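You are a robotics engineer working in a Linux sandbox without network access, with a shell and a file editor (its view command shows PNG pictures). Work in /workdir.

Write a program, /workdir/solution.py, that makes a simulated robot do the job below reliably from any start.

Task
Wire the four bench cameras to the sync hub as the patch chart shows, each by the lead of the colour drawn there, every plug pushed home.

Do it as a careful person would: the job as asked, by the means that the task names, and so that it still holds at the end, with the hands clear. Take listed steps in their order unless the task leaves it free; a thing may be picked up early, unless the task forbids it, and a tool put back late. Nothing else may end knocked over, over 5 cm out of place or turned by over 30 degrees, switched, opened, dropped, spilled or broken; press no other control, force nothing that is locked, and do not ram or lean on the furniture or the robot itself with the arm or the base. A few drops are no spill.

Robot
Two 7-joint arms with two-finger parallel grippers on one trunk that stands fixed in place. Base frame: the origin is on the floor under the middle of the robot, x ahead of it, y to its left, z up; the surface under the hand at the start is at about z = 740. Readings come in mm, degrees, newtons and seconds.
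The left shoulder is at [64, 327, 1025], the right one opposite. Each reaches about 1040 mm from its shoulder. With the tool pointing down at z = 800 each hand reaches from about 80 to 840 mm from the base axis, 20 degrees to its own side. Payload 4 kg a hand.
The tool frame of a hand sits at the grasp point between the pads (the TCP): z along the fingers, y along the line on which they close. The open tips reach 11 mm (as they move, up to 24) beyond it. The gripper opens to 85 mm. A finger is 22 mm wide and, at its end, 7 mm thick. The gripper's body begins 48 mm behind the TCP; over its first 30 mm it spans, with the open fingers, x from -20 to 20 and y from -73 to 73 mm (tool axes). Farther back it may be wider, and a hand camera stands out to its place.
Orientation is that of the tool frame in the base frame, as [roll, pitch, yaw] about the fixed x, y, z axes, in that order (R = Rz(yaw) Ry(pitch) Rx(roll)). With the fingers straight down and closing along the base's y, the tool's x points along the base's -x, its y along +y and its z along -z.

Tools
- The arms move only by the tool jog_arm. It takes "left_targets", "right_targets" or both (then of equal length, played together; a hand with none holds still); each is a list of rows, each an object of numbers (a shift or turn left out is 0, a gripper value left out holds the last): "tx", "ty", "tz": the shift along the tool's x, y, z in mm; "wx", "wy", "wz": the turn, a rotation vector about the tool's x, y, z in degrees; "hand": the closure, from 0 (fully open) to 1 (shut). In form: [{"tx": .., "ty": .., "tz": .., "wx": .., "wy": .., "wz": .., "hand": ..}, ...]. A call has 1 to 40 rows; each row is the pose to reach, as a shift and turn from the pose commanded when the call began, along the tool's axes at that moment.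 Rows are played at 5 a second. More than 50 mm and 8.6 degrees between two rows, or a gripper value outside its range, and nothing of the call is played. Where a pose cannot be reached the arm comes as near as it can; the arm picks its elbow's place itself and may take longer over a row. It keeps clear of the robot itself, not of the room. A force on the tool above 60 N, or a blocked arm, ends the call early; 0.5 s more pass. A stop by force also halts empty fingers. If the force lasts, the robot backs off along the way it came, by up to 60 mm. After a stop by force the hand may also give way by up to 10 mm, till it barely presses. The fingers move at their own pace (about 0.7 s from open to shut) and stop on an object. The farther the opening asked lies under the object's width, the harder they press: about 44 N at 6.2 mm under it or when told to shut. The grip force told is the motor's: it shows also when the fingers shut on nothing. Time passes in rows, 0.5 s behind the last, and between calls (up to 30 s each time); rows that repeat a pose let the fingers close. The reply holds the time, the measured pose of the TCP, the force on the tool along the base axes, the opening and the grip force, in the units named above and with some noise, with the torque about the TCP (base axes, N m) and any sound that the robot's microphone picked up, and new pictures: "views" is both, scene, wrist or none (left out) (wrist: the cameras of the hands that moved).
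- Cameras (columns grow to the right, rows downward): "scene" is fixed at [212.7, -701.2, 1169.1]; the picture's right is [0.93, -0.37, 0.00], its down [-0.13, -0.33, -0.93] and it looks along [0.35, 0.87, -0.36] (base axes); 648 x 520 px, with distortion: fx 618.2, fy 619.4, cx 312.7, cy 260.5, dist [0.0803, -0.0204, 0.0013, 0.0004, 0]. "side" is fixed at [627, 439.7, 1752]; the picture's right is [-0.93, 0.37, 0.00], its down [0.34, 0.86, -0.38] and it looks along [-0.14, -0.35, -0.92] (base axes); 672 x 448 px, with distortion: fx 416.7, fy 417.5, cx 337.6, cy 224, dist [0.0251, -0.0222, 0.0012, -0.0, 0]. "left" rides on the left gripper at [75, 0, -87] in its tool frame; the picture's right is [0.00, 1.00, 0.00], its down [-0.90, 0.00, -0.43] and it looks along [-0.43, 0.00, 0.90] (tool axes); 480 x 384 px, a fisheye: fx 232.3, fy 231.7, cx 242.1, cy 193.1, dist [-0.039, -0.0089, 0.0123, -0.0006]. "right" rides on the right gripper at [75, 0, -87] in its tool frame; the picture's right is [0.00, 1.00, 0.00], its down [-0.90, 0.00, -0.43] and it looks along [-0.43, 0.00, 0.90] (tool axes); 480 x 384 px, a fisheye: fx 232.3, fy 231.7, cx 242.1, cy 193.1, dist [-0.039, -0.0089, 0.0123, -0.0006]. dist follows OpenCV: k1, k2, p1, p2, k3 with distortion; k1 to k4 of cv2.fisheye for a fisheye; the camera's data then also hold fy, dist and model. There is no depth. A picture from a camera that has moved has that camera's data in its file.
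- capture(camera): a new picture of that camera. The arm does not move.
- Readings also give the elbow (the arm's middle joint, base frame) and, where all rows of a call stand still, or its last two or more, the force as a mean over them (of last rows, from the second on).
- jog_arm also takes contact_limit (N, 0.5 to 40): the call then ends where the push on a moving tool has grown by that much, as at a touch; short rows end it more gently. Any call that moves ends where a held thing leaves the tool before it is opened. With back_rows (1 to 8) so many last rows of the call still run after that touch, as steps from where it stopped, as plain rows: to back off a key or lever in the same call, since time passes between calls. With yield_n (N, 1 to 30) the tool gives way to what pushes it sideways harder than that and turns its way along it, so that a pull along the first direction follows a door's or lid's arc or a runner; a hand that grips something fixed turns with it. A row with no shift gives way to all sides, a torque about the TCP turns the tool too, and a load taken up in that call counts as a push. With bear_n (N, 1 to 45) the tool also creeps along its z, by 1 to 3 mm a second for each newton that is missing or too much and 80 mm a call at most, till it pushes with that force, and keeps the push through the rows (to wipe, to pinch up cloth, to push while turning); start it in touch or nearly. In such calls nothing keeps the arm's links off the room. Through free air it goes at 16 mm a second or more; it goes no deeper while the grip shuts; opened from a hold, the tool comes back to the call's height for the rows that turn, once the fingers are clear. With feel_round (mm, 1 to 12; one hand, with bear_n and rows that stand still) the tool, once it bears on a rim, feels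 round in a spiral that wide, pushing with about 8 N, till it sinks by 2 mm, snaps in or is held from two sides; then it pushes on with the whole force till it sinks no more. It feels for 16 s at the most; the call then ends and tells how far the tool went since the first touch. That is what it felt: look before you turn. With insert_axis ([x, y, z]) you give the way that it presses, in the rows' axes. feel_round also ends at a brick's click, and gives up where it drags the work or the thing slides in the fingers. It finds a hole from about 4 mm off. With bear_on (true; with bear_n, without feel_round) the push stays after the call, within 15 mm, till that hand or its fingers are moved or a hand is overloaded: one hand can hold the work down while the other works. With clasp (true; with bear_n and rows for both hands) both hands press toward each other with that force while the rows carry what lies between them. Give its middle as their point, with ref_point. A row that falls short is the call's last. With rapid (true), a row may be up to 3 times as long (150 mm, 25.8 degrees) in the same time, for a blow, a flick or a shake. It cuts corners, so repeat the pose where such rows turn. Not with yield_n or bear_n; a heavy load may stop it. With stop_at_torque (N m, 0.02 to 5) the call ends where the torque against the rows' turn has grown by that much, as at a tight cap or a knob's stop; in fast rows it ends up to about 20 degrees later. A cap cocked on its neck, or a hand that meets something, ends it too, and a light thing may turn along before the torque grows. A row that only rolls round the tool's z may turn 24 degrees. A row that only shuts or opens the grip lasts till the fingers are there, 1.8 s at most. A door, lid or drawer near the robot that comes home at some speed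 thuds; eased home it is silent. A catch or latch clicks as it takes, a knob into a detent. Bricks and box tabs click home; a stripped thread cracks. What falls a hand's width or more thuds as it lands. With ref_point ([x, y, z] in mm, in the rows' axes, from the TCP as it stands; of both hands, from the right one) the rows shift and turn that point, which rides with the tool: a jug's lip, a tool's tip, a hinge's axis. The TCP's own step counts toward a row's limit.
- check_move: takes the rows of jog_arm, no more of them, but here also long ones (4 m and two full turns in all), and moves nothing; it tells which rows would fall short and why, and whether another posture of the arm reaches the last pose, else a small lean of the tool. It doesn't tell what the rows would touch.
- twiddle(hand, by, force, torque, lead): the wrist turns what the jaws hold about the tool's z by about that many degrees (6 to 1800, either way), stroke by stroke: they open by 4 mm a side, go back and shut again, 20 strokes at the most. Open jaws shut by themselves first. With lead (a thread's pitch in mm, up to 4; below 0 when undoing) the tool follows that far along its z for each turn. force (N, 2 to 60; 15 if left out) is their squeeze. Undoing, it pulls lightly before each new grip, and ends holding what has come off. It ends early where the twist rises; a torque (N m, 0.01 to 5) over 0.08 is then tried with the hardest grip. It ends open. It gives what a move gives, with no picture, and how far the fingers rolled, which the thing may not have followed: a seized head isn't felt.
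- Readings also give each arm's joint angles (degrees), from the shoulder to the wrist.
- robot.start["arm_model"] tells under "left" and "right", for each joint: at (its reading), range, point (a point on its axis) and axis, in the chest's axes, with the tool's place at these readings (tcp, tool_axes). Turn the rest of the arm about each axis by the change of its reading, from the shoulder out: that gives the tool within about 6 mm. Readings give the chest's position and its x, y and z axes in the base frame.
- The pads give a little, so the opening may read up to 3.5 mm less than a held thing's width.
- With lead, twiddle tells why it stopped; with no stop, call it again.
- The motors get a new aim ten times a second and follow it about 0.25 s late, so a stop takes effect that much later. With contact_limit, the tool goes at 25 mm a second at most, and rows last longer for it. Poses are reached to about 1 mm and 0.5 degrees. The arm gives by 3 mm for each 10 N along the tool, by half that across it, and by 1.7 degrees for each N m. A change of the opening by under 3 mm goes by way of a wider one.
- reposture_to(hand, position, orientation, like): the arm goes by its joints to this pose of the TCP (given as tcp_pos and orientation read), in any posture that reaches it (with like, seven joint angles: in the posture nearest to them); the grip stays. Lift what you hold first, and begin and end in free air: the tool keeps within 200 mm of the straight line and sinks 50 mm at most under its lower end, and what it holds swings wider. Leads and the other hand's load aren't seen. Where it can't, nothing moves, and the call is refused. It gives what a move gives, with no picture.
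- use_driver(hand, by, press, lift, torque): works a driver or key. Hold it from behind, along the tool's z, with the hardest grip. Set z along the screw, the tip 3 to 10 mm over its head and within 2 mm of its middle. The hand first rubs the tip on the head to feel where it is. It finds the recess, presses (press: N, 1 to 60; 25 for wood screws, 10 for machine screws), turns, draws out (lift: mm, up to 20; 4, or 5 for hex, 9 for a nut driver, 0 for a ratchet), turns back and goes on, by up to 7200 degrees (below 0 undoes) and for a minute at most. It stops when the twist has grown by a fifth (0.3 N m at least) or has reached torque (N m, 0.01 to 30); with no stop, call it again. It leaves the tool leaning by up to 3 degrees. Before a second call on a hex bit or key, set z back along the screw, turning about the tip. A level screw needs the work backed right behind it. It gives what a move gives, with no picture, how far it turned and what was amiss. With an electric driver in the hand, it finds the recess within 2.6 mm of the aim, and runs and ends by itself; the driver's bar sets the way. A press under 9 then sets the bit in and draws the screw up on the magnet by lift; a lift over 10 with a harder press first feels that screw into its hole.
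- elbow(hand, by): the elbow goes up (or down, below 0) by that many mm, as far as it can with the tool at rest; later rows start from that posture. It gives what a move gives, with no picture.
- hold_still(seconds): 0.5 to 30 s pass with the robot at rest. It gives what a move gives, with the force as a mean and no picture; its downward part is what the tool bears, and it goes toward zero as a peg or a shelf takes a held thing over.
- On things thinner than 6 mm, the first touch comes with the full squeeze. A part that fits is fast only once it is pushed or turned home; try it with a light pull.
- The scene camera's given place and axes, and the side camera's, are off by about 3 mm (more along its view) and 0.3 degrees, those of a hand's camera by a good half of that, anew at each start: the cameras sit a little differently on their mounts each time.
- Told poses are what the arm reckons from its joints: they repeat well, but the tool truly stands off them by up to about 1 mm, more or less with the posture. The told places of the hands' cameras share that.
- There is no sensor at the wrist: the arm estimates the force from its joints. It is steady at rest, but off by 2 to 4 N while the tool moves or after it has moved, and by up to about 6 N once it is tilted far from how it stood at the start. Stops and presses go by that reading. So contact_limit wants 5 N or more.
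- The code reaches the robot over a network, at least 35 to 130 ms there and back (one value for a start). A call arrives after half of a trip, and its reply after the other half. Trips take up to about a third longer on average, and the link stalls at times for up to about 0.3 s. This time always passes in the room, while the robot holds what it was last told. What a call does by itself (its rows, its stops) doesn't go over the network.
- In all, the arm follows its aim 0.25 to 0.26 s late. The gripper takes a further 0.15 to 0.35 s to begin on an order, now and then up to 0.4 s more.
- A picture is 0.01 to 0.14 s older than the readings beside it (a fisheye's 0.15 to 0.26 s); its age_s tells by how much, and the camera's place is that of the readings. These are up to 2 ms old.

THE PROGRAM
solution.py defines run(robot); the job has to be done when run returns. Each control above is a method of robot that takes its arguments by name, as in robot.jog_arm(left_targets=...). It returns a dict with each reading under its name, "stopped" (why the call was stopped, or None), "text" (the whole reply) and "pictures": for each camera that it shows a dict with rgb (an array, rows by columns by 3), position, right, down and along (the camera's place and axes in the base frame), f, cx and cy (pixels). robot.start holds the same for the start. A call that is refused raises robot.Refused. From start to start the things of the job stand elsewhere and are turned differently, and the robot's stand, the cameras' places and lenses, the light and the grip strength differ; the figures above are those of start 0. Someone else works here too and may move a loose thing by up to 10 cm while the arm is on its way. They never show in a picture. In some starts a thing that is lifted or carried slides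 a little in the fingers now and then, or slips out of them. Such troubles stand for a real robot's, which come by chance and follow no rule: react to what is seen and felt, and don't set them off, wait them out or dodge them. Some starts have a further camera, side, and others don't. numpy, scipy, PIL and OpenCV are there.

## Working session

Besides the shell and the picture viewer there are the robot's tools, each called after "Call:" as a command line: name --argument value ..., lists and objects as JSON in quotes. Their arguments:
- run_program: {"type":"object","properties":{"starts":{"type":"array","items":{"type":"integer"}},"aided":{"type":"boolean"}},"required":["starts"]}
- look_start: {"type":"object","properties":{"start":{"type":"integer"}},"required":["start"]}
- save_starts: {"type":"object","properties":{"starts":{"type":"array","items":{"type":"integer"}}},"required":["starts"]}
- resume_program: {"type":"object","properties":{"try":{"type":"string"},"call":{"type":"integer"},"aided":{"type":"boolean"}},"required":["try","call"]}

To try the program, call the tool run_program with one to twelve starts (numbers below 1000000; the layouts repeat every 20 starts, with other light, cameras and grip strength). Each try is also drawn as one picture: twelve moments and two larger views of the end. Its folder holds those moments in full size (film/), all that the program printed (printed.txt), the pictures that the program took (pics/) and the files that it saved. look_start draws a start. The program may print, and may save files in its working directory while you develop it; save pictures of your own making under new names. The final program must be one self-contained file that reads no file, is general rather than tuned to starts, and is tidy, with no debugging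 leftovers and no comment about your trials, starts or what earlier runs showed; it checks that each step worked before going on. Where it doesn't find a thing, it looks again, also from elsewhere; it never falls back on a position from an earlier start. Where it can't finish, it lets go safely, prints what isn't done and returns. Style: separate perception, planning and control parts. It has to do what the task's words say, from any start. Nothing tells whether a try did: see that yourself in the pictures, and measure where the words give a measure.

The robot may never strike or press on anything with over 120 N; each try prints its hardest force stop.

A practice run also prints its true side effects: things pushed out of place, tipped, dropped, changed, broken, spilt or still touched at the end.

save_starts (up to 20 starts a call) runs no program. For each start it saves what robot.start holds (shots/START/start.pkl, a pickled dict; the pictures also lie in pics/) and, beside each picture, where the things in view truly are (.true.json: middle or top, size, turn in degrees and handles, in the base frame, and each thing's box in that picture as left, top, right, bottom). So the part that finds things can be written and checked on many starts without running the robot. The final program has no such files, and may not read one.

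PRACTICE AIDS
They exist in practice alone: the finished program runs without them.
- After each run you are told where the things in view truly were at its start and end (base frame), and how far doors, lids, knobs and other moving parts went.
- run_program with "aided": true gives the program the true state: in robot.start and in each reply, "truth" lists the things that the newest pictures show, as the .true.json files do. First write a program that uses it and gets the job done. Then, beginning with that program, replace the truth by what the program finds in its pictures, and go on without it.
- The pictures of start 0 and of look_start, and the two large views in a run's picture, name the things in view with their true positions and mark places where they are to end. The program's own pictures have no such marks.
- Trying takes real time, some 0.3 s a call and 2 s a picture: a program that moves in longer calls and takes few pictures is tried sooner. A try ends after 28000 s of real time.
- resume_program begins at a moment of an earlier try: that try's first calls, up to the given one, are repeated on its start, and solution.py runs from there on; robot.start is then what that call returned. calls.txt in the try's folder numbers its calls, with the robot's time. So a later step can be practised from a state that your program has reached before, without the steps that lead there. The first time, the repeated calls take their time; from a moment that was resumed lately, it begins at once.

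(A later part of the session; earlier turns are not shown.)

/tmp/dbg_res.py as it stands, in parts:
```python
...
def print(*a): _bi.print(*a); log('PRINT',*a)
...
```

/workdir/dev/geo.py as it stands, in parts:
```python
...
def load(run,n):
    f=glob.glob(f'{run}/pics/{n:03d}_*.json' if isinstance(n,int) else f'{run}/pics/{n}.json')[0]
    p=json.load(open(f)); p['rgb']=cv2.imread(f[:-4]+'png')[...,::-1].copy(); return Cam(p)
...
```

View /workdir/runs/035_start301/film.png

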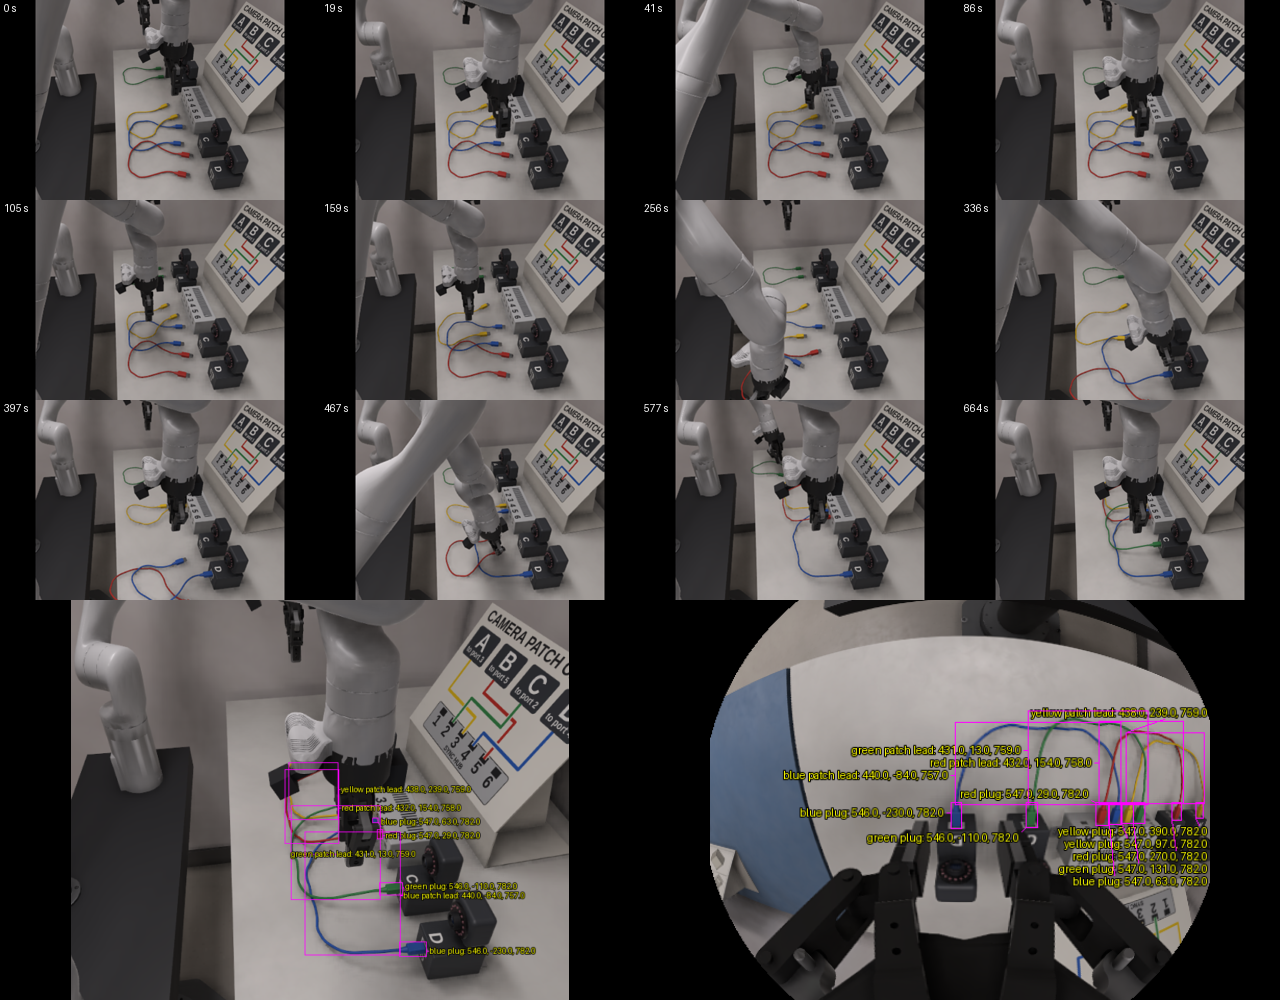

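Call:
run_program --starts '[312,313,314,315,316,317,318,319,321,324,326,329]'

```text
start 312: the program ran to its end; ended at 455 s after 283 calls; force stops 0; side effects: none; picture: runs/036_start312/film.png
truly, at the start (base frame, mm): yellow patch lead middle [420.0, 1.0, 743.0]; yellow plug middle [516.0, 84.0, 746.0], turned -68.0 degrees; yellow plug middle [552.0, 10.0, 746.0], turned -67.0 degrees; red patch lead middle [454.0, -188.0, 744.0]; red plug middle [584.0, -186.0, 746.0], turned -108.0 degrees; red plug middle [559.0, -261.0, 746.0], turned -108.0 degrees; green patch lead middle [375.0, 275.0, 741.0]; green plug middle [491.0, 332.0, 746.0], turned -82.0 degrees; green plug middle [503.0, 253.0, 746.0], turned -82.0 degrees; blue patch lead middle [427.0, -98.0, 745.0]; blue plug middle [549.0, -48.0, 747.0], turned -83.0 degrees; blue plug middle [551.0, -128.0, 747.0], turned -84.0 degrees; patch chart middle [908.0, 29.0, 918.0], turned -84.0 degrees
truly, at the end (base frame, mm): yellow patch lead middle [539.0, 193.0, 757.0]; yellow plug middle [647.0, 340.0, 782.0], turned -90.0 degrees; yellow plug middle [646.0, 47.0, 782.0], turned -90.0 degrees; red patch lead middle [531.0, 97.0, 758.0]; red plug middle [647.0, 219.0, 782.0], turned -90.0 degrees; red plug middle [646.0, -21.0, 782.0], turned -90.0 degrees; green patch lead middle [531.0, -43.0, 758.0]; green plug middle [646.0, 80.0, 781.0], turned -90.0 degrees; green plug middle [646.0, -160.0, 782.0], turned -90.0 degrees; blue patch lead middle [540.0, -133.0, 757.0]; blue plug middle [646.0, 12.0, 782.0], turned -90.0 degrees; blue plug middle [646.0, -280.0, 782.0], turned -90.0 degrees
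Setback: the yellow plug slipped out of the fingers.
All four cameras are wired as the chart shows.

start 313: the program ran to its end; ended at 394 s after 249 calls; force stops 0; side effects: none; picture: runs/036_start313/film.png
truly, at the start (base frame, mm): yellow patch lead middle [433.0, 78.0, 743.0]; yellow plug middle [528.0, 166.0, 746.0], turned -65.0 degrees; yellow plug middle [562.0, 93.0, 746.0], turned -65.0 degrees; red patch lead middle [477.0, -175.0, 743.0]; red plug middle [591.0, -113.0, 746.0], turned -80.0 degrees; red plug middle [605.0, -192.0, 746.0], turned -80.0 degrees; green patch lead middle [437.0, 379.0, 743.0]; green plug middle [565.0, 357.0, 746.0], turned -118.0 degrees; green plug middle [528.0, 286.0, 746.0], turned -118.0 degrees; blue patch lead middle [475.0, 57.0, 746.0]; blue plug middle [609.0, 39.0, 746.0], turned -115.0 degrees; blue plug middle [574.0, -33.0, 746.0], turned -115.0 degrees
truly, at the end (base frame, mm): yellow patch lead middle [538.0, 237.0, 759.0]; yellow plug middle [647.0, 390.0, 782.0], turned -90.0 degrees; yellow plug middle [647.0, 97.0, 782.0], turned -90.0 degrees; red patch lead middle [534.0, 171.0, 759.0]; red plug middle [647.0, 270.0, 782.0], turned -90.0 degrees; red plug middle [646.0, 30.0, 782.0], turned -93.0 degrees; green patch lead middle [530.0, 9.0, 760.0]; green plug middle [647.0, 130.0, 782.0], turned -90.0 degrees; green plug middle [646.0, -110.0, 782.0], turned -90.0 degrees; blue patch lead middle [535.0, -84.0, 759.0]; blue plug middle [646.0, 62.0, 782.0], turned -90.0 degrees; blue plug middle [646.0, -230.0, 782.0], turned -90.0 degrees; patch chart middle [894.0, -33.0, 918.0], turned -82.0 degrees
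All four cameras are wired as the chart shows.

start 314: the program ran to its end; ended at 395 s after 244 calls; force stops 0; side effects: none; picture: runs/036_start314/film.png
truly, at the start (base frame, mm): yellow patch lead middle [317.0, 52.0, 744.0]; yellow plug middle [428.0, 116.0, 746.0], turned -79.0 degrees; yellow plug middle [449.0, 34.0, 746.0], turned -81.0 degrees; red patch lead middle [315.0, -360.0, 743.0]; red plug middle [412.0, -287.0, 746.0], turned -72.0 degrees; red plug middle [454.0, -363.0, 746.0], turned -79.0 degrees; green patch lead middle [294.0, 198.0, 743.0]; green plug middle [415.0, 252.0, 746.0], turned -83.0 degrees; green plug middle [418.0, 174.0, 746.0], turned -84.0 degrees; blue patch lead middle [328.0, -176.0, 743.0]; blue plug middle [446.0, -126.0, 746.0], turned -84.0 degrees; blue plug middle [453.0, -205.0, 746.0], turned -89.0 degrees; patch chart middle [776.0, 27.0, 918.0], turned -95.0 degrees
truly, at the end (base frame, mm): yellow patch lead middle [390.0, 93.0, 757.0]; yellow plug middle [497.0, 240.0, 782.0], turned -90.0 degrees; yellow plug middle [496.0, -53.0, 782.0], turned -90.0 degrees; red patch lead middle [381.0, 1.0, 759.0]; red plug middle [497.0, 120.0, 782.0], turned -90.0 degrees; red plug middle [496.0, -121.0, 782.0], turned -90.0 degrees; green patch lead middle [382.0, -148.0, 758.0]; green plug middle [496.0, -19.0, 782.0], turned -90.0 degrees; green plug middle [496.0, -260.0, 782.0], turned -90.0 degrees; blue patch lead middle [388.0, -231.0, 760.0]; blue plug middle [496.0, -87.0, 782.0], turned -90.0 degrees; blue plug middle [496.0, -380.0, 782.0], turned -90.0 degrees
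All four cameras are wired as the chart shows.

start 315: the program ran to its end; ended at 415 s after 272 calls; force stops 0; side effects: none; picture: runs/036_start315/film.png
truly, at the start (base frame, mm): yellow patch lead middle [358.0, 100.0, 743.0]; yellow plug middle [468.0, 168.0, 746.0], turned -77.0 degrees; yellow plug middle [487.0, 90.0, 746.0], turned -77.0 degrees; red patch lead middle [380.0, -323.0, 743.0]; red plug middle [484.0, -246.0, 746.0], turned -71.0 degrees; red plug middle [510.0, -322.0, 746.0], turned -71.0 degrees; green patch lead middle [302.0, 311.0, 743.0]; green plug middle [430.0, 329.0, 746.0], turned -100.0 degrees; green plug middle [416.0, 250.0, 746.0], turned -100.0 degrees; blue patch lead middle [368.0, -73.0, 743.0]; blue plug middle [495.0, -94.0, 746.0], turned -117.0 degrees; blue plug middle [459.0, -165.0, 746.0], turned -117.0 degrees; patch chart middle [804.0, 16.0, 918.0], turned -88.0 degrees
truly, at the end (base frame, mm): yellow patch lead middle [440.0, 144.0, 757.0]; yellow plug middle [547.0, 290.0, 782.0], turned -90.0 degrees; yellow plug middle [546.0, -3.0, 782.0], turned -91.0 degrees; red patch lead middle [431.0, 50.0, 758.0]; red plug middle [547.0, 170.0, 782.0], turned -90.0 degrees; red plug middle [546.0, -71.0, 782.0], turned -90.0 degrees; green patch lead middle [431.0, -98.0, 758.0]; green plug middle [547.0, 31.0, 782.0], turned -90.0 degrees; green plug middle [546.0, -210.0, 782.0], turned -90.0 degrees; blue patch lead middle [438.0, -181.0, 760.0]; blue plug middle [546.0, -38.0, 782.0], turned -90.0 degrees; blue plug middle [546.0, -330.0, 782.0], turned -90.0 degrees
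Setback: the right hand was stopped: stopped in row 3 (right hand): the held thing left the tool; the commanded pose is now the measured one.
All four cameras are wired as the chart shows.

start 316: the program ran to its end; ended at 484 s after 285 calls; force stops 0; side effects: none; picture: runs/036_start316/film.png
truly, at the start (base frame, mm): yellow patch lead middle [345.0, 40.0, 744.0]; yellow plug middle [472.0, 19.0, 746.0], turned -117.0 degrees; yellow plug middle [437.0, -53.0, 747.0], turned -121.0 degrees; red patch lead middle [328.0, -401.0, 743.0]; red plug middle [437.0, -332.0, 746.0], turned -76.0 degrees; red plug middle [457.0, -410.0, 746.0], turned -76.0 degrees; green patch lead middle [249.0, 168.0, 743.0]; green plug middle [378.0, 172.0, 746.0], turned -106.0 degrees; green plug middle [356.0, 97.0, 747.0], turned -106.0 degrees; blue patch lead middle [341.0, -87.0, 743.0]; blue plug middle [469.0, -109.0, 746.0], turned -118.0 degrees; blue plug middle [431.0, -180.0, 746.0], turned -118.0 degrees; patch chart middle [776.0, -172.0, 918.0], turned -79.0 degrees
truly, at the end (base frame, mm): yellow patch lead middle [389.0, 43.0, 756.0]; yellow plug middle [497.0, 190.0, 782.0], turned -90.0 degrees; yellow plug middle [496.0, -103.0, 782.0], turned -90.0 degrees; red patch lead middle [381.0, -50.0, 759.0]; red plug middle [496.0, 70.0, 782.0], turned -90.0 degrees; red plug middle [496.0, -171.0, 782.0], turned -90.0 degrees; green patch lead middle [382.0, -198.0, 757.0]; green plug middle [497.0, -69.0, 782.0], turned -90.0 degrees; green plug middle [496.0, -310.0, 782.0], turned -90.0 degrees; blue patch lead middle [388.0, -280.0, 760.0]; blue plug middle [497.0, -137.0, 782.0], turned -90.0 degrees; blue plug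 middle [496.0, -430.0, 782.0], turned -90.0 degrees
Setback: the left hand was stopped: stopped in row 3 (left hand): the held thing left the tool; the commanded pose is now the measured one.
All four cameras are wired as the chart shows.

start 317: the program ran to its end; ended at 418 s after 275 calls; force stops 0; side effects: none; picture: runs/036_start317/film.png
truly, at the start (base frame, mm): yellow patch lead middle [390.0, 52.0, 743.0]; yellow plug middle [516.0, 83.0, 746.0], turned -94.0 degrees; yellow plug middle [510.0, 3.0, 746.0], turned -94.0 degrees; red patch lead middle [409.0, -240.0, 744.0]; red plug middle [538.0, -270.0, 746.0], turned -120.0 degrees; red plug middle [489.0, -341.0, 746.0], turned -123.0 degrees; green patch lead middle [433.0, 315.0, 743.0]; green plug middle [562.0, 299.0, 746.0], turned -115.0 degrees; green plug middle [528.0, 226.0, 746.0], turned -115.0 degrees; blue patch lead middle [378.0, -174.0, 743.0]; blue plug middle [471.0, -84.0, 746.0], turned -65.0 degrees; blue plug middle [505.0, -153.0, 747.0], turned -66.0 degrees
truly, at the end (base frame, mm): yellow patch lead middle [488.0, 90.0, 759.0]; yellow plug middle [597.0, 240.0, 782.0], turned -90.0 degrees; yellow plug middle [596.0, -53.0, 782.0], turned -90.0 degrees; red patch lead middle [482.0, 8.0, 757.0]; red plug middle [597.0, 120.0, 782.0], turned -90.0 degrees; red plug middle [596.0, -121.0, 782.0], turned -90.0 degrees; green patch lead middle [481.0, -139.0, 758.0]; green plug middle [596.0, -19.0, 782.0], turned -90.0 degrees; green plug middle [596.0, -260.0, 782.0], turned -90.0 degrees; blue patch lead middle [490.0, -234.0, 757.0]; blue plug middle [596.0, -88.0, 782.0], turned -90.0 degrees; blue plug middle [596.0, -380.0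, 782.0], turned -90.0 degrees
All four cameras are wired as the chart shows.

start 318: the program ran to its end; ended at 517 s after 309 calls; force stops 0; side effects: none; picture: runs/036_start318/film.png
truly, at the start (base frame, mm): yellow patch lead middle [470.0, 37.0, 743.0]; yellow plug middle [552.0, 139.0, 746.0], turned -56.0 degrees; yellow plug middle [595.0, 72.0, 747.0], turned -60.0 degrees; red patch lead middle [475.0, -255.0, 743.0]; red plug middle [592.0, -201.0, 746.0], turned -83.0 degrees; red plug middle [602.0, -281.0, 746.0], turned -83.0 degrees; green patch lead middle [531.0, 227.0, 743.0]; green plug middle [649.0, 280.0, 746.0], turned -84.0 degrees; green plug middle [658.0, 200.0, 746.0], turned -84.0 degrees; blue patch lead middle [502.0, -5.0, 744.0]; blue plug middle [631.0, 4.0, 746.0], turned -104.0 degrees; blue plug middle [611.0, -74.0, 746.0], turned -104.0 degrees
truly, at the end (base frame, mm): yellow patch lead middle [589.0, 193.0, 756.0]; yellow plug middle [697.0, 339.0, 781.0], turned -90.0 degrees; yellow plug middle [696.0, 47.0, 782.0], turned -90.0 degrees; red patch lead middle [581.0, 97.0, 758.0]; red plug middle [696.0, 219.0, 781.0], turned -90.0 degrees; red plug middle [697.0, -21.0, 782.0], turned -90.0 degrees; green patch lead middle [581.0, -37.0, 757.0]; green plug middle [696.0, 80.0, 782.0], turned -90.0 degrees; green plug middle [696.0, -160.0, 782.0], turned -90.0 degrees; blue patch lead middle [590.0, -134.0, 757.0]; blue plug middle [697.0, 12.0, 782.0], turned -90.0 degrees; blue plug middle [696.0, -280.0, 782.0], turned -90.0 degrees
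Setback: the red plug slipped out of the fingers.
All four cameras are wired as the chart shows.

start 319: the program ran to its end; ended at 656 s after 427 calls; force stops 0; side effects: none; picture: runs/036_start319/film.png
truly, at the start (base frame, mm): yellow patch lead middle [481.0, 126.0, 743.0]; yellow plug middle [610.0, 133.0, 746.0], turned -105.0 degrees; yellow plug middle [590.0, 56.0, 746.0], turned -105.0 degrees; red patch lead middle [472.0, -286.0, 743.0]; red plug middle [611.0, -274.0, 746.0], turned -126.0 degrees; red plug middle [565.0, -339.0, 746.0], turned -126.0 degrees; green patch lead middle [466.0, 291.0, 743.0]; green plug middle [593.0, 318.0, 746.0], turned -96.0 degrees; green plug middle [584.0, 238.0, 746.0], turned -96.0 degrees; blue patch lead middle [426.0, -163.0, 743.0]; blue plug middle [551.0, -131.0, 746.0], turned -93.0 degrees; blue plug middle [546.0, -210.0, 746.0], turned -93.0 degrees
truly, at the end (base frame, mm): yellow patch lead middle [539.0, 94.0, 758.0]; yellow plug middle [647.0, 240.0, 782.0], turned -90.0 degrees; yellow plug middle [646.0, -53.0, 782.0], turned -90.0 degrees; red patch lead middle [538.0, -29.0, 758.0]; red plug middle [646.0, 119.0, 782.0], turned -89.0 degrees; red plug middle [646.0, -121.0, 781.0], turned -91.0 degrees; green patch lead middle [530.0, -133.0, 759.0]; green plug middle [646.0, -20.0, 782.0], turned -90.0 degrees; green plug middle [646.0, -260.0, 782.0], turned -90.0 degrees; blue patch lead middle [540.0, -231.0, 757.0]; blue plug middle [646.0, -88.0, 782.0], turned -90.0 degrees; blue plug middle [646.0, -380.0, 782.0], turned -90.0 degrees
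All four cameras are wired as the chart shows.

start 321: the program ran to its end; ended at 631 s after 359 calls; force stops 0; side effects: none; picture: runs/036_start321/film.png
truly, at the start (base frame, mm): yellow patch lead middle [377.0, 61.0, 744.0]; yellow plug middle [476.0, 146.0, 746.0], turned -67.0 degrees; yellow plug middle [505.0, 73.0, 747.0], turned -70.0 degrees; red patch lead middle [374.0, -117.0, 744.0]; red plug middle [505.0, -123.0, 746.0], turned -110.0 degrees; red plug middle [474.0, -197.0, 746.0], turned -112.0 degrees; green patch lead middle [377.0, 412.0, 743.0]; green plug middle [500.0, 453.0, 746.0], turned -90.0 degrees; green plug middle [500.0, 373.0, 746.0], turned -90.0 degrees; blue patch lead middle [378.0, -4.0, 745.0]; blue plug middle [513.0, 15.0, 746.0], turned -99.0 degrees; blue plug middle [486.0, -68.0, 747.0], turned -102.0 degrees; patch chart middle [827.0, 162.0, 918.0], turned -86.0 degrees
truly, at the end (base frame, mm): yellow patch lead middle [438.0, 239.0, 759.0]; yellow plug middle [547.0, 390.0, 782.0], turned -90.0 degrees; yellow plug middle [547.0, 97.0, 782.0], turned -90.0 degrees; red patch lead middle [432.0, 154.0, 757.0]; red plug middle [547.0, 270.0, 782.0], turned -90.0 degrees; red plug middle [546.0, 29.0, 782.0], turned -91.0 degrees; green patch lead middle [431.0, 13.0, 759.0]; green plug middle [547.0, 131.0, 782.0], turned -90.0 degrees; green plug middle [546.0, -110.0, 782.0], turned -90.0 degrees; blue patch lead middle [440.0, -83.0, 757.0]; blue plug middle [546.0, 63.0, 782.0], turned -90.0 degrees; blue plug middle [546.0, -230.0, 782.0], turned -90.0 degrees
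Setback: the green plug slipped out of the fingers.
All four cameras are wired as the chart shows.

start 324: the program ran to its end; ended at 577 s after 339 calls; force stops 0; side effects: none; picture: runs/036_start324/film.png
truly, at the start (base frame, mm): yellow patch lead middle [292.0, 196.0, 744.0]; yellow plug middle [410.0, 249.0, 746.0], turned -84.0 degrees; yellow plug middle [419.0, 169.0, 746.0], turned -84.0 degrees; red patch lead middle [332.0, -233.0, 743.0]; red plug middle [459.0, -211.0, 746.0], turned -98.0 degrees; red plug middle [448.0, -290.0, 746.0], turned -98.0 degrees; green patch lead middle [273.0, 305.0, 744.0]; green plug middle [381.0, 380.0, 746.0], turned -76.0 degrees; green plug middle [401.0, 297.0, 747.0], turned -73.0 degrees; blue patch lead middle [271.0, -26.0, 743.0]; blue plug middle [380.0, 43.0, 746.0], turned -75.0 degrees; blue plug middle [400.0, -34.0, 746.0], turned -75.0 degrees; patch chart middle [763.0, -2.0, 918.0], turned -75.0 degrees
truly, at the end (base frame, mm): yellow patch lead middle [389.0, 242.0, 756.0]; yellow plug middle [496.0, 389.0, 781.0], turned -89.0 degrees; yellow plug middle [496.0, 97.0, 782.0], turned -90.0 degrees; red patch lead middle [381.0, 149.0, 758.0]; red plug middle [497.0, 270.0, 782.0], turned -90.0 degrees; red plug middle [496.0, 29.0, 782.0], turned -90.0 degrees; green patch lead middle [382.0, 3.0, 757.0]; green plug middle [497.0, 130.0, 782.0], turned -90.0 degrees; green plug middle [496.0, -110.0, 782.0], turned -90.0 degrees; blue patch lead middle [388.0, -80.0, 759.0]; blue plug middle [497.0, 63.0, 782.0], turned -90.0 degrees; blue plug middle [496.0, -230.0, 781.0], turned -90.0 degrees; patch chart middle [763.0, -2.0, 918.0], turned -75.0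 degrees
Setback: the green plug slipped out of the fingers.
Setback: something is in the way of the left hand's fingers.
All four cameras are wired as the chart shows.

start 326: the program ran to its end; ended at 674 s after 382 calls; force stops 0; side effects: none; picture: runs/036_start326/film.png
truly, at the start (base frame, mm): yellow patch lead middle [384.0, 15.0, 743.0]; yellow plug middle [478.0, 104.0, 746.0], turned -65.0 degrees; yellow plug middle [512.0, 31.0, 746.0], turned -65.0 degrees; red patch lead middle [303.0, -239.0, 744.0]; red plug middle [426.0, -243.0, 747.0], turned -114.0 degrees; red plug middle [405.0, -338.0, 746.0], turned -118.0 degrees; green patch lead middle [311.0, 288.0, 743.0]; green plug middle [429.0, 341.0, 746.0], turned -84.0 degrees; green plug middle [438.0, 261.0, 746.0], turned -84.0 degrees; blue patch lead middle [304.0, -117.0, 744.0]; blue plug middle [401.0, -25.0, 747.0], turned -62.0 degrees; blue plug middle [428.0, -100.0, 746.0], turned -64.0 degrees; patch chart middle [775.0, 73.0, 918.0], turned -90.0 degrees
truly, at the end (base frame, mm): yellow patch lead middle [438.0, 140.0, 759.0]; yellow plug middle [547.0, 290.0, 782.0], turned -90.0 degrees; yellow plug middle [546.0, -3.0, 782.0], turned -90.0 degrees; red patch lead middle [432.0, 56.0, 756.0]; red plug middle [547.0, 170.0, 782.0], turned -90.0 degrees; red plug middle [546.0, -71.0, 782.0], turned -90.0 degrees; green patch lead middle [431.0, -89.0, 758.0]; green plug middle [547.0, 31.0, 782.0], turned -90.0 degrees; green plug middle [546.0, -210.0, 782.0], turned -90.0 degrees; blue patch lead middle [439.0, -183.0, 758.0]; blue plug middle [546.0, -37.0, 782.0], turned -90.0 degrees; blue plug middle [546.0, -330.0, 782.0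], turned -91.0 degrees; patch chart middle [775.0, 73.0, 918.0], turned -90.0 degrees
All four cameras are wired as the chart shows.

start 329: the program ran to its end; ended at 491 s after 318 calls; force stops 0; side effects: none; picture: runs/036_start329/film.png
truly, at the start (base frame, mm): yellow patch lead middle [460.0, 105.0, 743.0]; yellow plug middle [589.0, 110.0, 746.0], turned -106.0 degrees; yellow plug middle [567.0, 33.0, 746.0], turned -106.0 degrees; red patch lead middle [486.0, -136.0, 744.0]; red plug middle [613.0, -155.0, 746.0], turned -115.0 degrees; red plug middle [580.0, -227.0, 746.0], turned -116.0 degrees; green patch lead middle [537.0, 317.0, 743.0]; green plug middle [655.0, 372.0, 746.0], turned -83.0 degrees; green plug middle [664.0, 292.0, 746.0], turned -83.0 degrees; blue patch lead middle [486.0, -96.0, 744.0]; blue plug middle [602.0, -31.0, 746.0], turned -79.0 degrees; blue plug middle [613.0, -111.0, 747.0], turned -78.0 degrees
truly, at the end (base frame, mm): yellow patch lead middle [588.0, 190.0, 760.0]; yellow plug middle [697.0, 340.0, 782.0], turned -90.0 degrees; yellow plug middle [696.0, 47.0, 782.0], turned -90.0 degrees; red patch lead middle [581.0, 104.0, 757.0]; red plug middle [697.0, 220.0, 782.0], turned -90.0 degrees; red plug middle [696.0, -21.0, 782.0], turned -90.0 degrees; green patch lead middle [581.0, -37.0, 759.0]; green plug middle [697.0, 81.0, 782.0], turned -90.0 degrees; green plug middle [697.0, -160.0, 782.0], turned -90.0 degrees; blue patch lead middle [590.0, -133.0, 757.0]; blue plug middle [696.0, 13.0, 782.0], turned -90.0 degrees; blue plug middle [697.0, -280.0, 782.0], turned -90.0 degrees; patch chart middle [941.0, -25.0, 918.0], turned -92.0 degrees
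All four cameras are wired as the chart shows.
```

```bash
cd /workdir; md5sum solution.py; ls runs/036_start313 runs/036_start313/film; ls runs/036_start313/pics | tail -20; for s in 313 319; do echo == $s; cat runs/036_start$s/printed.txt; tail -25 runs/036_start$s/calls.txt | cut -c1-220; done
```

```text
390a1e894c0adcd7c6c8fefd2cafd442  solution.py
runs/036_start313:
calls.txt
film
film.png
pics
printed.txt
solution.py

runs/036_start313/film:
00_0s.png
01_22s.png
02_43s.png
03_67s.png
04_101s.png
05_133s.png
06_163s.png
07_201s.png
08_236s.png
09_295s.png
10_347s.png
11_394s.png
263_left.json
263_left.png
264_right.json
264_right.png
266_left.json
266_left.png
268_left.json
268_left.png
270_left.json
270_left.png
272_left.json
272_left.png
275_right.json
275_right.png
278_right.json
278_right.png
280_right.json
280_right.png
282_right.json
282_right.png
== 313
All four cameras are wired as the chart shows.
225 365.2 s jog_arm
226 367.4 s jog_arm
227 369.4 s jog_arm
228 369.5 s capture
229 371.5 s jog_arm
230 371.6 s capture
231 371.6 s capture
232 373.6 s jog_arm
233 373.7 s capture
234 376.3 s jog_arm
235 376.4 s capture
236 378.4 s jog_arm
237 378.5 s capture
238 380.3 s jog_arm
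239 380.4 s capture
240 383.0 s jog_arm
241 385.6 s jog_arm
242 385.7 s capture
243 387.5 s jog_arm
244 387.6 s capture
245 389.6 s jog_arm
246 389.7 s capture
247 392.3 s jog_arm
248 392.4 s capture
249 394.2 s jog_arm
== 319
All four cameras are wired as the chart shows.
403 627.0 s jog_arm
404 628.6 s jog_arm
405 630.6 s jog_arm
406 630.7 s capture
407 632.9 s jog_arm
408 633.0 s capture
409 633.1 s capture
410 635.1 s jog_arm
411 635.1 s capture
412 637.8 s jog_arm
413 637.9 s capture
414 639.9 s jog_arm
415 640.0 s capture
416 641.8 s jog_arm
417 641.9 s capture
418 644.5 s jog_arm
419 647.1 s jog_arm
420 647.2 s capture
421 649.0 s jog_arm
422 649.1 s capture
423 651.1 s jog_arm
424 651.2 s capture
425 653.8 s jog_arm
426 653.9 s capture
427 655.8 s jog_arm
```

View /workdir/runs/036_start313/film.png

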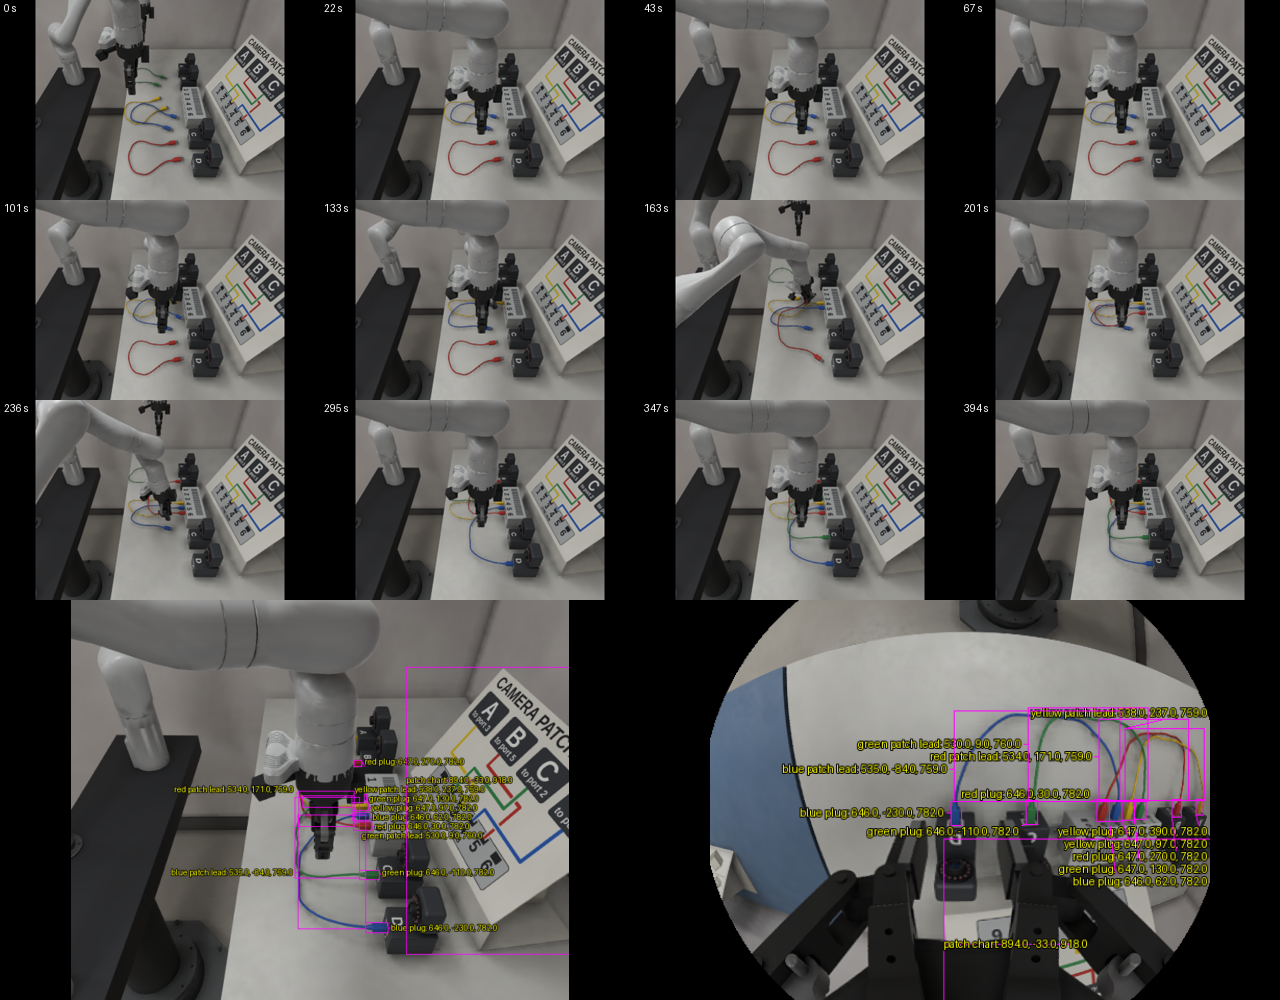

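View /workdir/runs/036_start319/film.png

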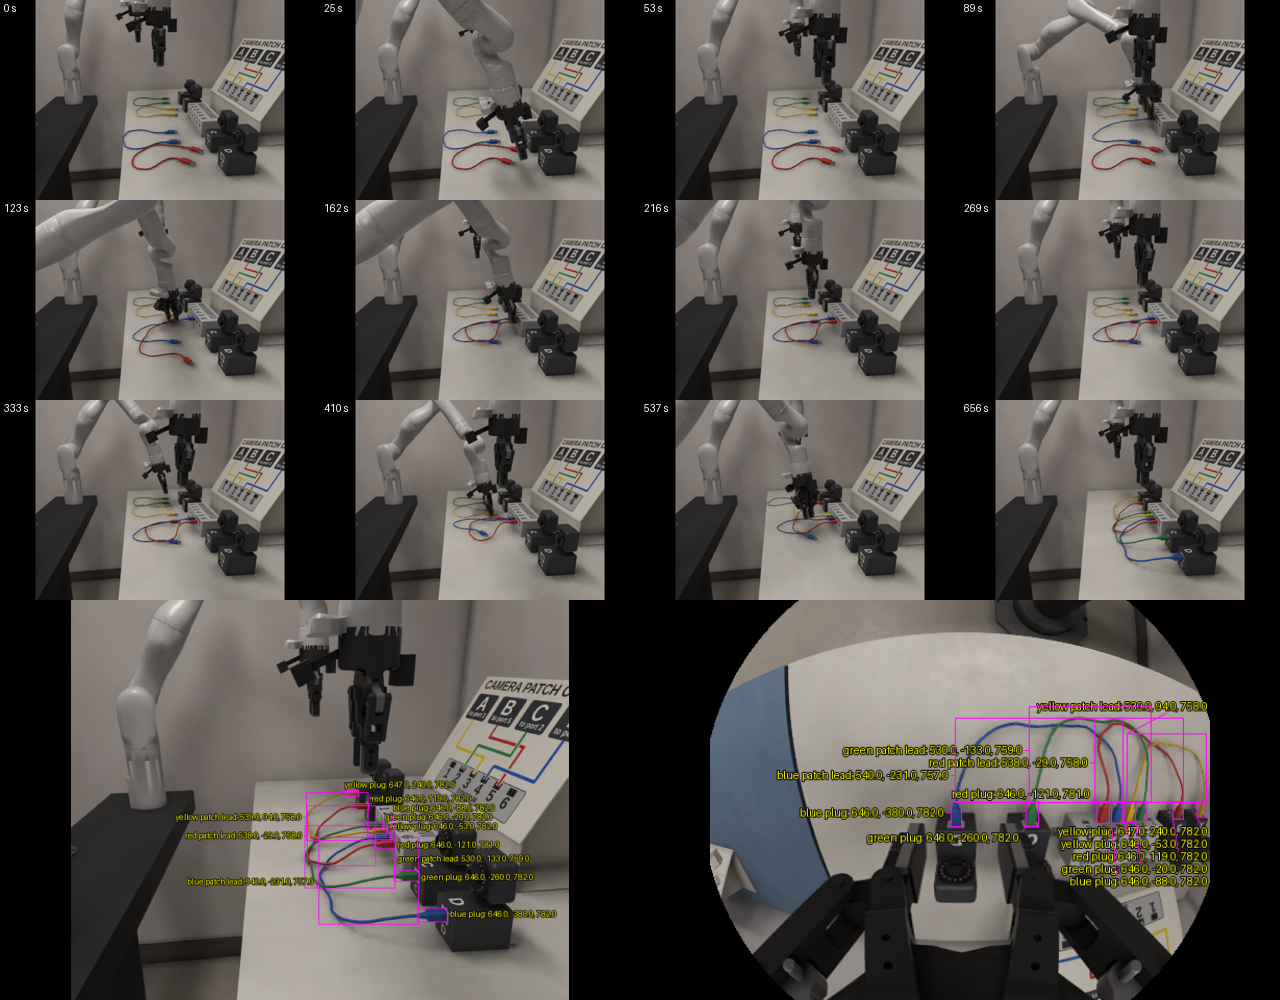

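```bash
cd /workdir; mkdir -p view; python3 - <<'E'
import cv2,glob,json,numpy as np,os
# close views of 313's hub plugs
ims=[cv2.imread(f'runs/036_start313/pics/{n}.png') for n in ('272_left','275_right','278_right')]
row=np.hstack([cv2.resize(i[110:270,150:330],None,fx=2.6,fy=2.6,interpolation=cv2.INTER_CUBIC) for i in ims])
cv2.imwrite('view/close313.png',row)
fs=sorted(glob.glob('runs/036_start319/pics/*.png'))
print(len(fs))
for f in fs:
    j=json.load(open(f[:-4]+'.json'))
    p=j.get('position')
    if p and p[2]<1010: print(os.path.basename(f)[:-4],[round(x) for x in p],end=' | ')
E
```

```text
142
009_left [470, 163, 974] | 013_right [466, -296, 972] | 019_right [490, -377, 886] | 021_right [492, -254, 888] | 023_right [494, -80, 887] | 026_right [518, -51, 933] | 030_left [496, 242, 888] | 032_left [493, 123, 888] | 034_left [494, -51, 888] | 037_left [518, -82, 933] | 044_left [410, 210, 984] | 048_right [410, -225, 982] | 052_left [448, -127, 907] | 057_left [448, -126, 835] | 061_left [511, -86, 876] | 068_left [514, -86, 941] | 074_left [410, 207, 984] | 078_right [526, -215, 909] | 083_right [525, -214, 836] | 095_left [410, 210, 983] | 099_right [528, -241, 909] | 106_right [528, -239, 835] | 109_right [508, -120, 875] | 116_right [513, -120, 940] | 135_left [409, 208, 984] | 138_left [513, 160, 909] | 142_left [510, 157, 834] | 167_left [410, 217, 985] | 169_left [475, 186, 909] | 177_left [476, 185, 836] | 201_left [409, 208, 983] | 203_left [482, 156, 910] | 208_left [479, 155, 835] | 232_left [410, 215, 984] | 235_left [475, 185, 909] | 239_left [474, 185, 835] | 268_right [357, -149, 928] | 282_left [410, 207, 984] | 284_left [493, 86, 909] | 289_left [491, 83, 835] | 292_left [509, -52, 876] | 298_left [517, -54, 943] | 304_left [484, 251, 910] |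 309_left [483, 250, 835] | 320_left [495, 79, 910] | 324_left [495, 76, 835] | 327_left [510, 241, 876] | 334_left [514, 242, 941] | 340_left [512, 18, 908] | 344_left [520, 32, 835] | 347_left [511, 120, 876] | 353_left [514, 120, 941] | 370_right [452, -48, 908] | 381_right [482, -92, 910] | 385_right [473, -98, 835] | 388_right [510, -378, 876] | 397_right [516, -379, 943] | 402_left [436, 251, 910] | 407_left [437, 252, 835] | 417_left [520, 209, 909] | 421_left [522, 208, 834] | 424_left [511, -18, 874] | 431_left [516, -20, 942] | 436_right [441, -37, 908] | 441_right [439, -42, 835] | 444_right [509, -258, 876] | 452_right [515, -258, 940] | 457_left [510, 241, 949] | 459_left [509, -52, 948] | 461_left [510, 121, 949] | 463_left [509, -18, 948] | 466_right [510, -119, 947] | 468_right [510, -258, 948] | 470_right [510, -85, 948] | 472_right [510, -378, 948] | 
```

View /workdir/view/close313.png

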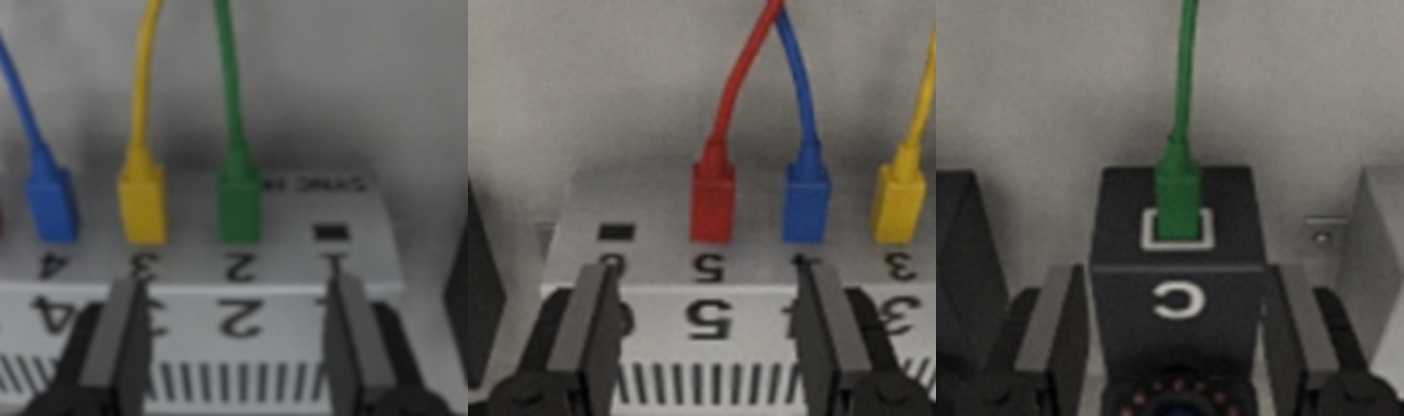

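```bash
cd /workdir; python3 - <<'E'
import cv2,glob,json,numpy as np,os
fs=sorted(glob.glob('runs/036_start319/pics/*.png'))
sel=[f for f in fs if 116<=int(os.path.basename(f)[:3])<=284]
for f in sel:
    j=json.load(open(f[:-4]+'.json')); print(os.path.basename(f)[:-4],[round(x) for x in j['position']],end=' | ')
names=['099_right','116_right']
by={os.path.basename(f)[:-4]:f for f in fs}
pick=[by[n] for n in names]+[f for f in sel if 118<=int(os.path.basename(f)[:3])<=138][:10]
ims=[]
for f in pick:
    i=cv2.imread(f); cv2.putText(i,os.path.basename(f)[:-4],(5,20),0,0.7,(0,255,255),2); ims.append(i)
while len(ims)%4: ims.append(ims[0]*0)
cv2.imwrite('view/a319.png',np.vstack([np.hstack(ims[k:k+4]) for k in range(0,len(ims),4)]))
E
ls dev; cat dev/mkresume.py; cat dev/dbg_save.py
```

```text
116_right [513, -120, 940] | 118_left [460, 231, 1114] | 119_right [458, -368, 1113] | 122_left [470, 21, 1014] | 125_right [471, -158, 1012] | 128_left [420, 310, 1014] | 132_right [420, -448, 1014] | 135_left [409, 208, 984] | 138_left [513, 160, 909] | 142_left [510, 157, 834] | 150_left [460, 232, 1114] | 151_right [459, -368, 1113] | 153_left [471, 20, 1014] | 157_right [470, -158, 1013] | 160_left [420, 311, 1014] | 163_right [420, -448, 1013] | 167_left [410, 217, 985] | 169_left [475, 186, 909] | 177_left [476, 185, 836] | 185_left [459, 231, 1113] | 186_right [460, -368, 1113] | 188_left [470, 20, 1013] | 191_right [470, -158, 1013] | 194_left [419, 311, 1014] | 198_right [420, -448, 1013] | 201_left [409, 208, 983] | 203_left [482, 156, 910] | 208_left [479, 155, 835] | 215_left [460, 230, 1114] | 216_right [459, -368, 1113] | 219_left [470, 20, 1014] | 222_right [470, -157, 1012] | 225_left [420, 311, 1014] | 228_right [419, -448, 1012] | 232_left [410, 215, 984] | 235_left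 [475, 185, 909] | 239_left [474, 185, 835] | 246_left [460, 231, 1114] | 247_right [461, -368, 1113] | 250_left [471, 21, 1013] | 253_right [469, -158, 1013] | 256_left [421, 311, 1014] | 259_right [420, -448, 1013] | 262_left [370, 131, 1044] | 266_right [370, -268, 1043] | 268_right [357, -149, 928] | 279_left [460, 230, 1114] | 280_right [459, -369, 1113] | 282_left [410, 207, 984] | 284_left [493, 86, 909] | ba0.py
build.sh
ctl0.py
dbg_save.py
ed.py
emb.py
fake.py
fin.py
geo.py
hubs.pkl
kin0.py
lib.py
m.py
mkresume.py
mont.py
picks.pkl
picks.py
rough7.pkl
rp.py
sc.py
stat.sh
sum.sh
t1.py
t10.py
t11.py
t12.py
t13.py
t14.py
t15.py
t16.py
t17.py
t18.py
t19.py
t2.py
t20.py
t21.py
t22.py
t23.py
t24.py
t25.py
t26.py
t27.py
t28.py
t29.py
t3.py
t30.py
t31.py
t32.py
t33.py
t34.py
t35.py
t36.py
t37.py
t38.py
t39.py
t4.py
t40.py
t41.py
t42.py
t43.py
t44.py
t45.py
t46.py
t47.py
t48.py
t5.py
t6.py
t7.py
t8.py
t9.py
tex.py
truth.py
x_cal.py
x_common.py
x_job0.py
x_survey.py
x_tol.py
import sys,pickle,base64
run=sys.argv[1]; s=int(run.split('start')[1])%20
st=pickle.load(open(f'/workdir/shots/{s}/start.pkl','rb'))
cal=pickle.load(open(f'/workdir/runs/{run}/cal.pkl','rb'))
blob=base64.b64encode(pickle.dumps((cal,{k:st[k] for k in ('arm_model','chest position','chest axes')}))).decode()
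open('/tmp/resume_part.py','w').write(f'''
import base64 as _b64
_cal,_st=_pk.loads(_b64.b64decode("{blob}"))
def _sr3(self):
    for k,h in self.station.hands.items():
        h.calibration.mount=_cal[k][0]; h.calibration.fixtures={{n:Pose(*p) for n,p in _cal[k][1].items()}}
    self.station.hub=self.station.hands['left'].calibration.fixtures['hub']
    _pk.dump(_cal,open('cal.pkl','wb'))
    return {{'A':('yellow',3),'B':('red',5),'C':('green',2),'D':('blue',4)}}
Survey.run=_sr3
_run3=run
def run(robot):
    for k,v in _st.items(): robot.start.setdefault(k,v)
    _run3(robot)
''')


import pickle as _pk, builtins as _bi, traceback as _tb
_n=[0]
LOG=open('log.txt','w',buffering=1)
np.set_printoptions(precision=1,suppress=True,linewidth=200)
def log(*a): _bi.print(*a,file=LOG)
def print(*a): _bi.print(*a); log('PRINT',*a)
_look=Arm.look
def _look2(self):
    v=_look(self); _n[0]+=1; v.n=_n[0]
    _pk.dump(dict(pic=dict(self.reply['pictures'][self.side]),tool=(self.pose.p,self.pose.R),opening=self.opening,mount=self.calibration.mount,side=self.side,truth=self.reply.get('truth'),t=self.reply['t']),open(f'v{_n[0]:03d}.pkl','wb'))
    log('   look',_n[0],self.side)
    return v
Arm.look=_look2
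_call=Arm._call; _c=[0]
def _call2(self,control,**o):
    ok=_call(self,control,**o); _c[0]+=1
    extra=[l[:110] for l in self.reply['text'].split('\n') if l.strip() and not l.startswith(('stops so far','t:','left_','right_','chest','right joints','left joints'))]
    P=self.pose
    if control!='capture':
        log('  ',f'#{_c[0]}',self.side[0],self.reply['t'],len(o.get(self.side+'_targets',[])),P.p,round(P.yaw,1),'F',self.force,'w',self.opening,'E',self.elbow.round().astype(int).tolist(),'j',self.joints.round().astype(int).tolist(),*[k for k in o if 'targets' not in k],*extra)
    elif any('heard' in l for l in extra): log('   ',*[l for l in extra if 'heard' in l])
    return ok
Arm._call=_call2
def _mv(m): return f"{m.colour[0]}{'LR'[m.end]}{m.side[0]}{'' if m.grip==Grip(15,0) else (m.grip.tilt,m.grip.askew)}>{m.socket or m.spot}".replace(' ','')
_se=Planner._search
def _se2(self,*a):
    self.best=_se(self,*a); return self.best
Planner._search=_se2
_plan=Planner.plan
def _plan2(self,leads,courses,cover,pairs):
    log('SCENE',' '.join(f"{l.colour[0]}:"+'|'.join('*' if s else ','.join(map(str,p)) for p,s in zip(l.places,l.seated)) for l in leads),'cover',[f"{leads[i].colour[0]}{'LR'[e]}<{leads[j].colour[0]}{cover[i,e,j]:.1f}" for i,e,j in np.argwhere(cover>0)])
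    log('PAIRS',*[f"{leads[i].colour[0]}{leads[k].colour[0]}{p.crossings}{'' if p.upper is None else '*' if p.upper==2 else leads[(i,k)[p.upper]].colour[0]}" for (i,k),p in pairs.items() if p.crossings or p.upper is not None])
    r=_plan(self,leads,courses,cover,pairs); log('PLAN',*map(_mv,r),round(self.best.cost,1)); log('  mem',__import__('resource').getrusage(0).ru_maxrss//1024,round(__import__('time').process_time())); return r
Planner.plan=_plan2
_tp=TugPlanner.plan
def _tp2(self,colour,*a):
    r=_tp(self,colour,*a); log('TUG',colour,r and (r.side,self.bench.place(r.start),self.bench.place(r.path[-1]))); return r
TugPlanner.plan=_tp2
_ul=upper_leads
def upper_leads(v,c,b):
    r=_ul(v,c,b); log('UPPER',v.n,*c,[c[k][0] for k in r]); return r
_la=leads_across
def leads_across(v,c,p,h):
    r=_la(v,c,p,h)
    if len(r): log('   across',c,h,len(r),r.min(),r.max())
    return r
_adv=plug_advance
def plug_advance(v,c,p):
    r=_adv(v,c,p); log('   advance',c,r if r is None else round(r,1)); return r
_dep=Hand._depth
def _dep2(self,s):
    log('   depth',s.local((self.pose@self.held).p)); return _dep(self,s)
Hand._depth=_dep2
_sr=Survey.run
def _sr2(self):
    r=_sr(self); log('SURVEY',r,self.station.hub.p,round(self.station.hub.yaw,1))
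    _pk.dump({s:(h.calibration.mount,{k:(p.p,p.R) for k,p in h.calibration.fixtures.items()}) for s,h in self.station.hands.items()},open('cal.pkl','wb'))
    return r
Survey.run=_sr2
_run=run
def run(robot):
    try: _run(robot)
    except Exception: log(_tb.format_exc()); raise
Job.MOST_MOVES=45
```

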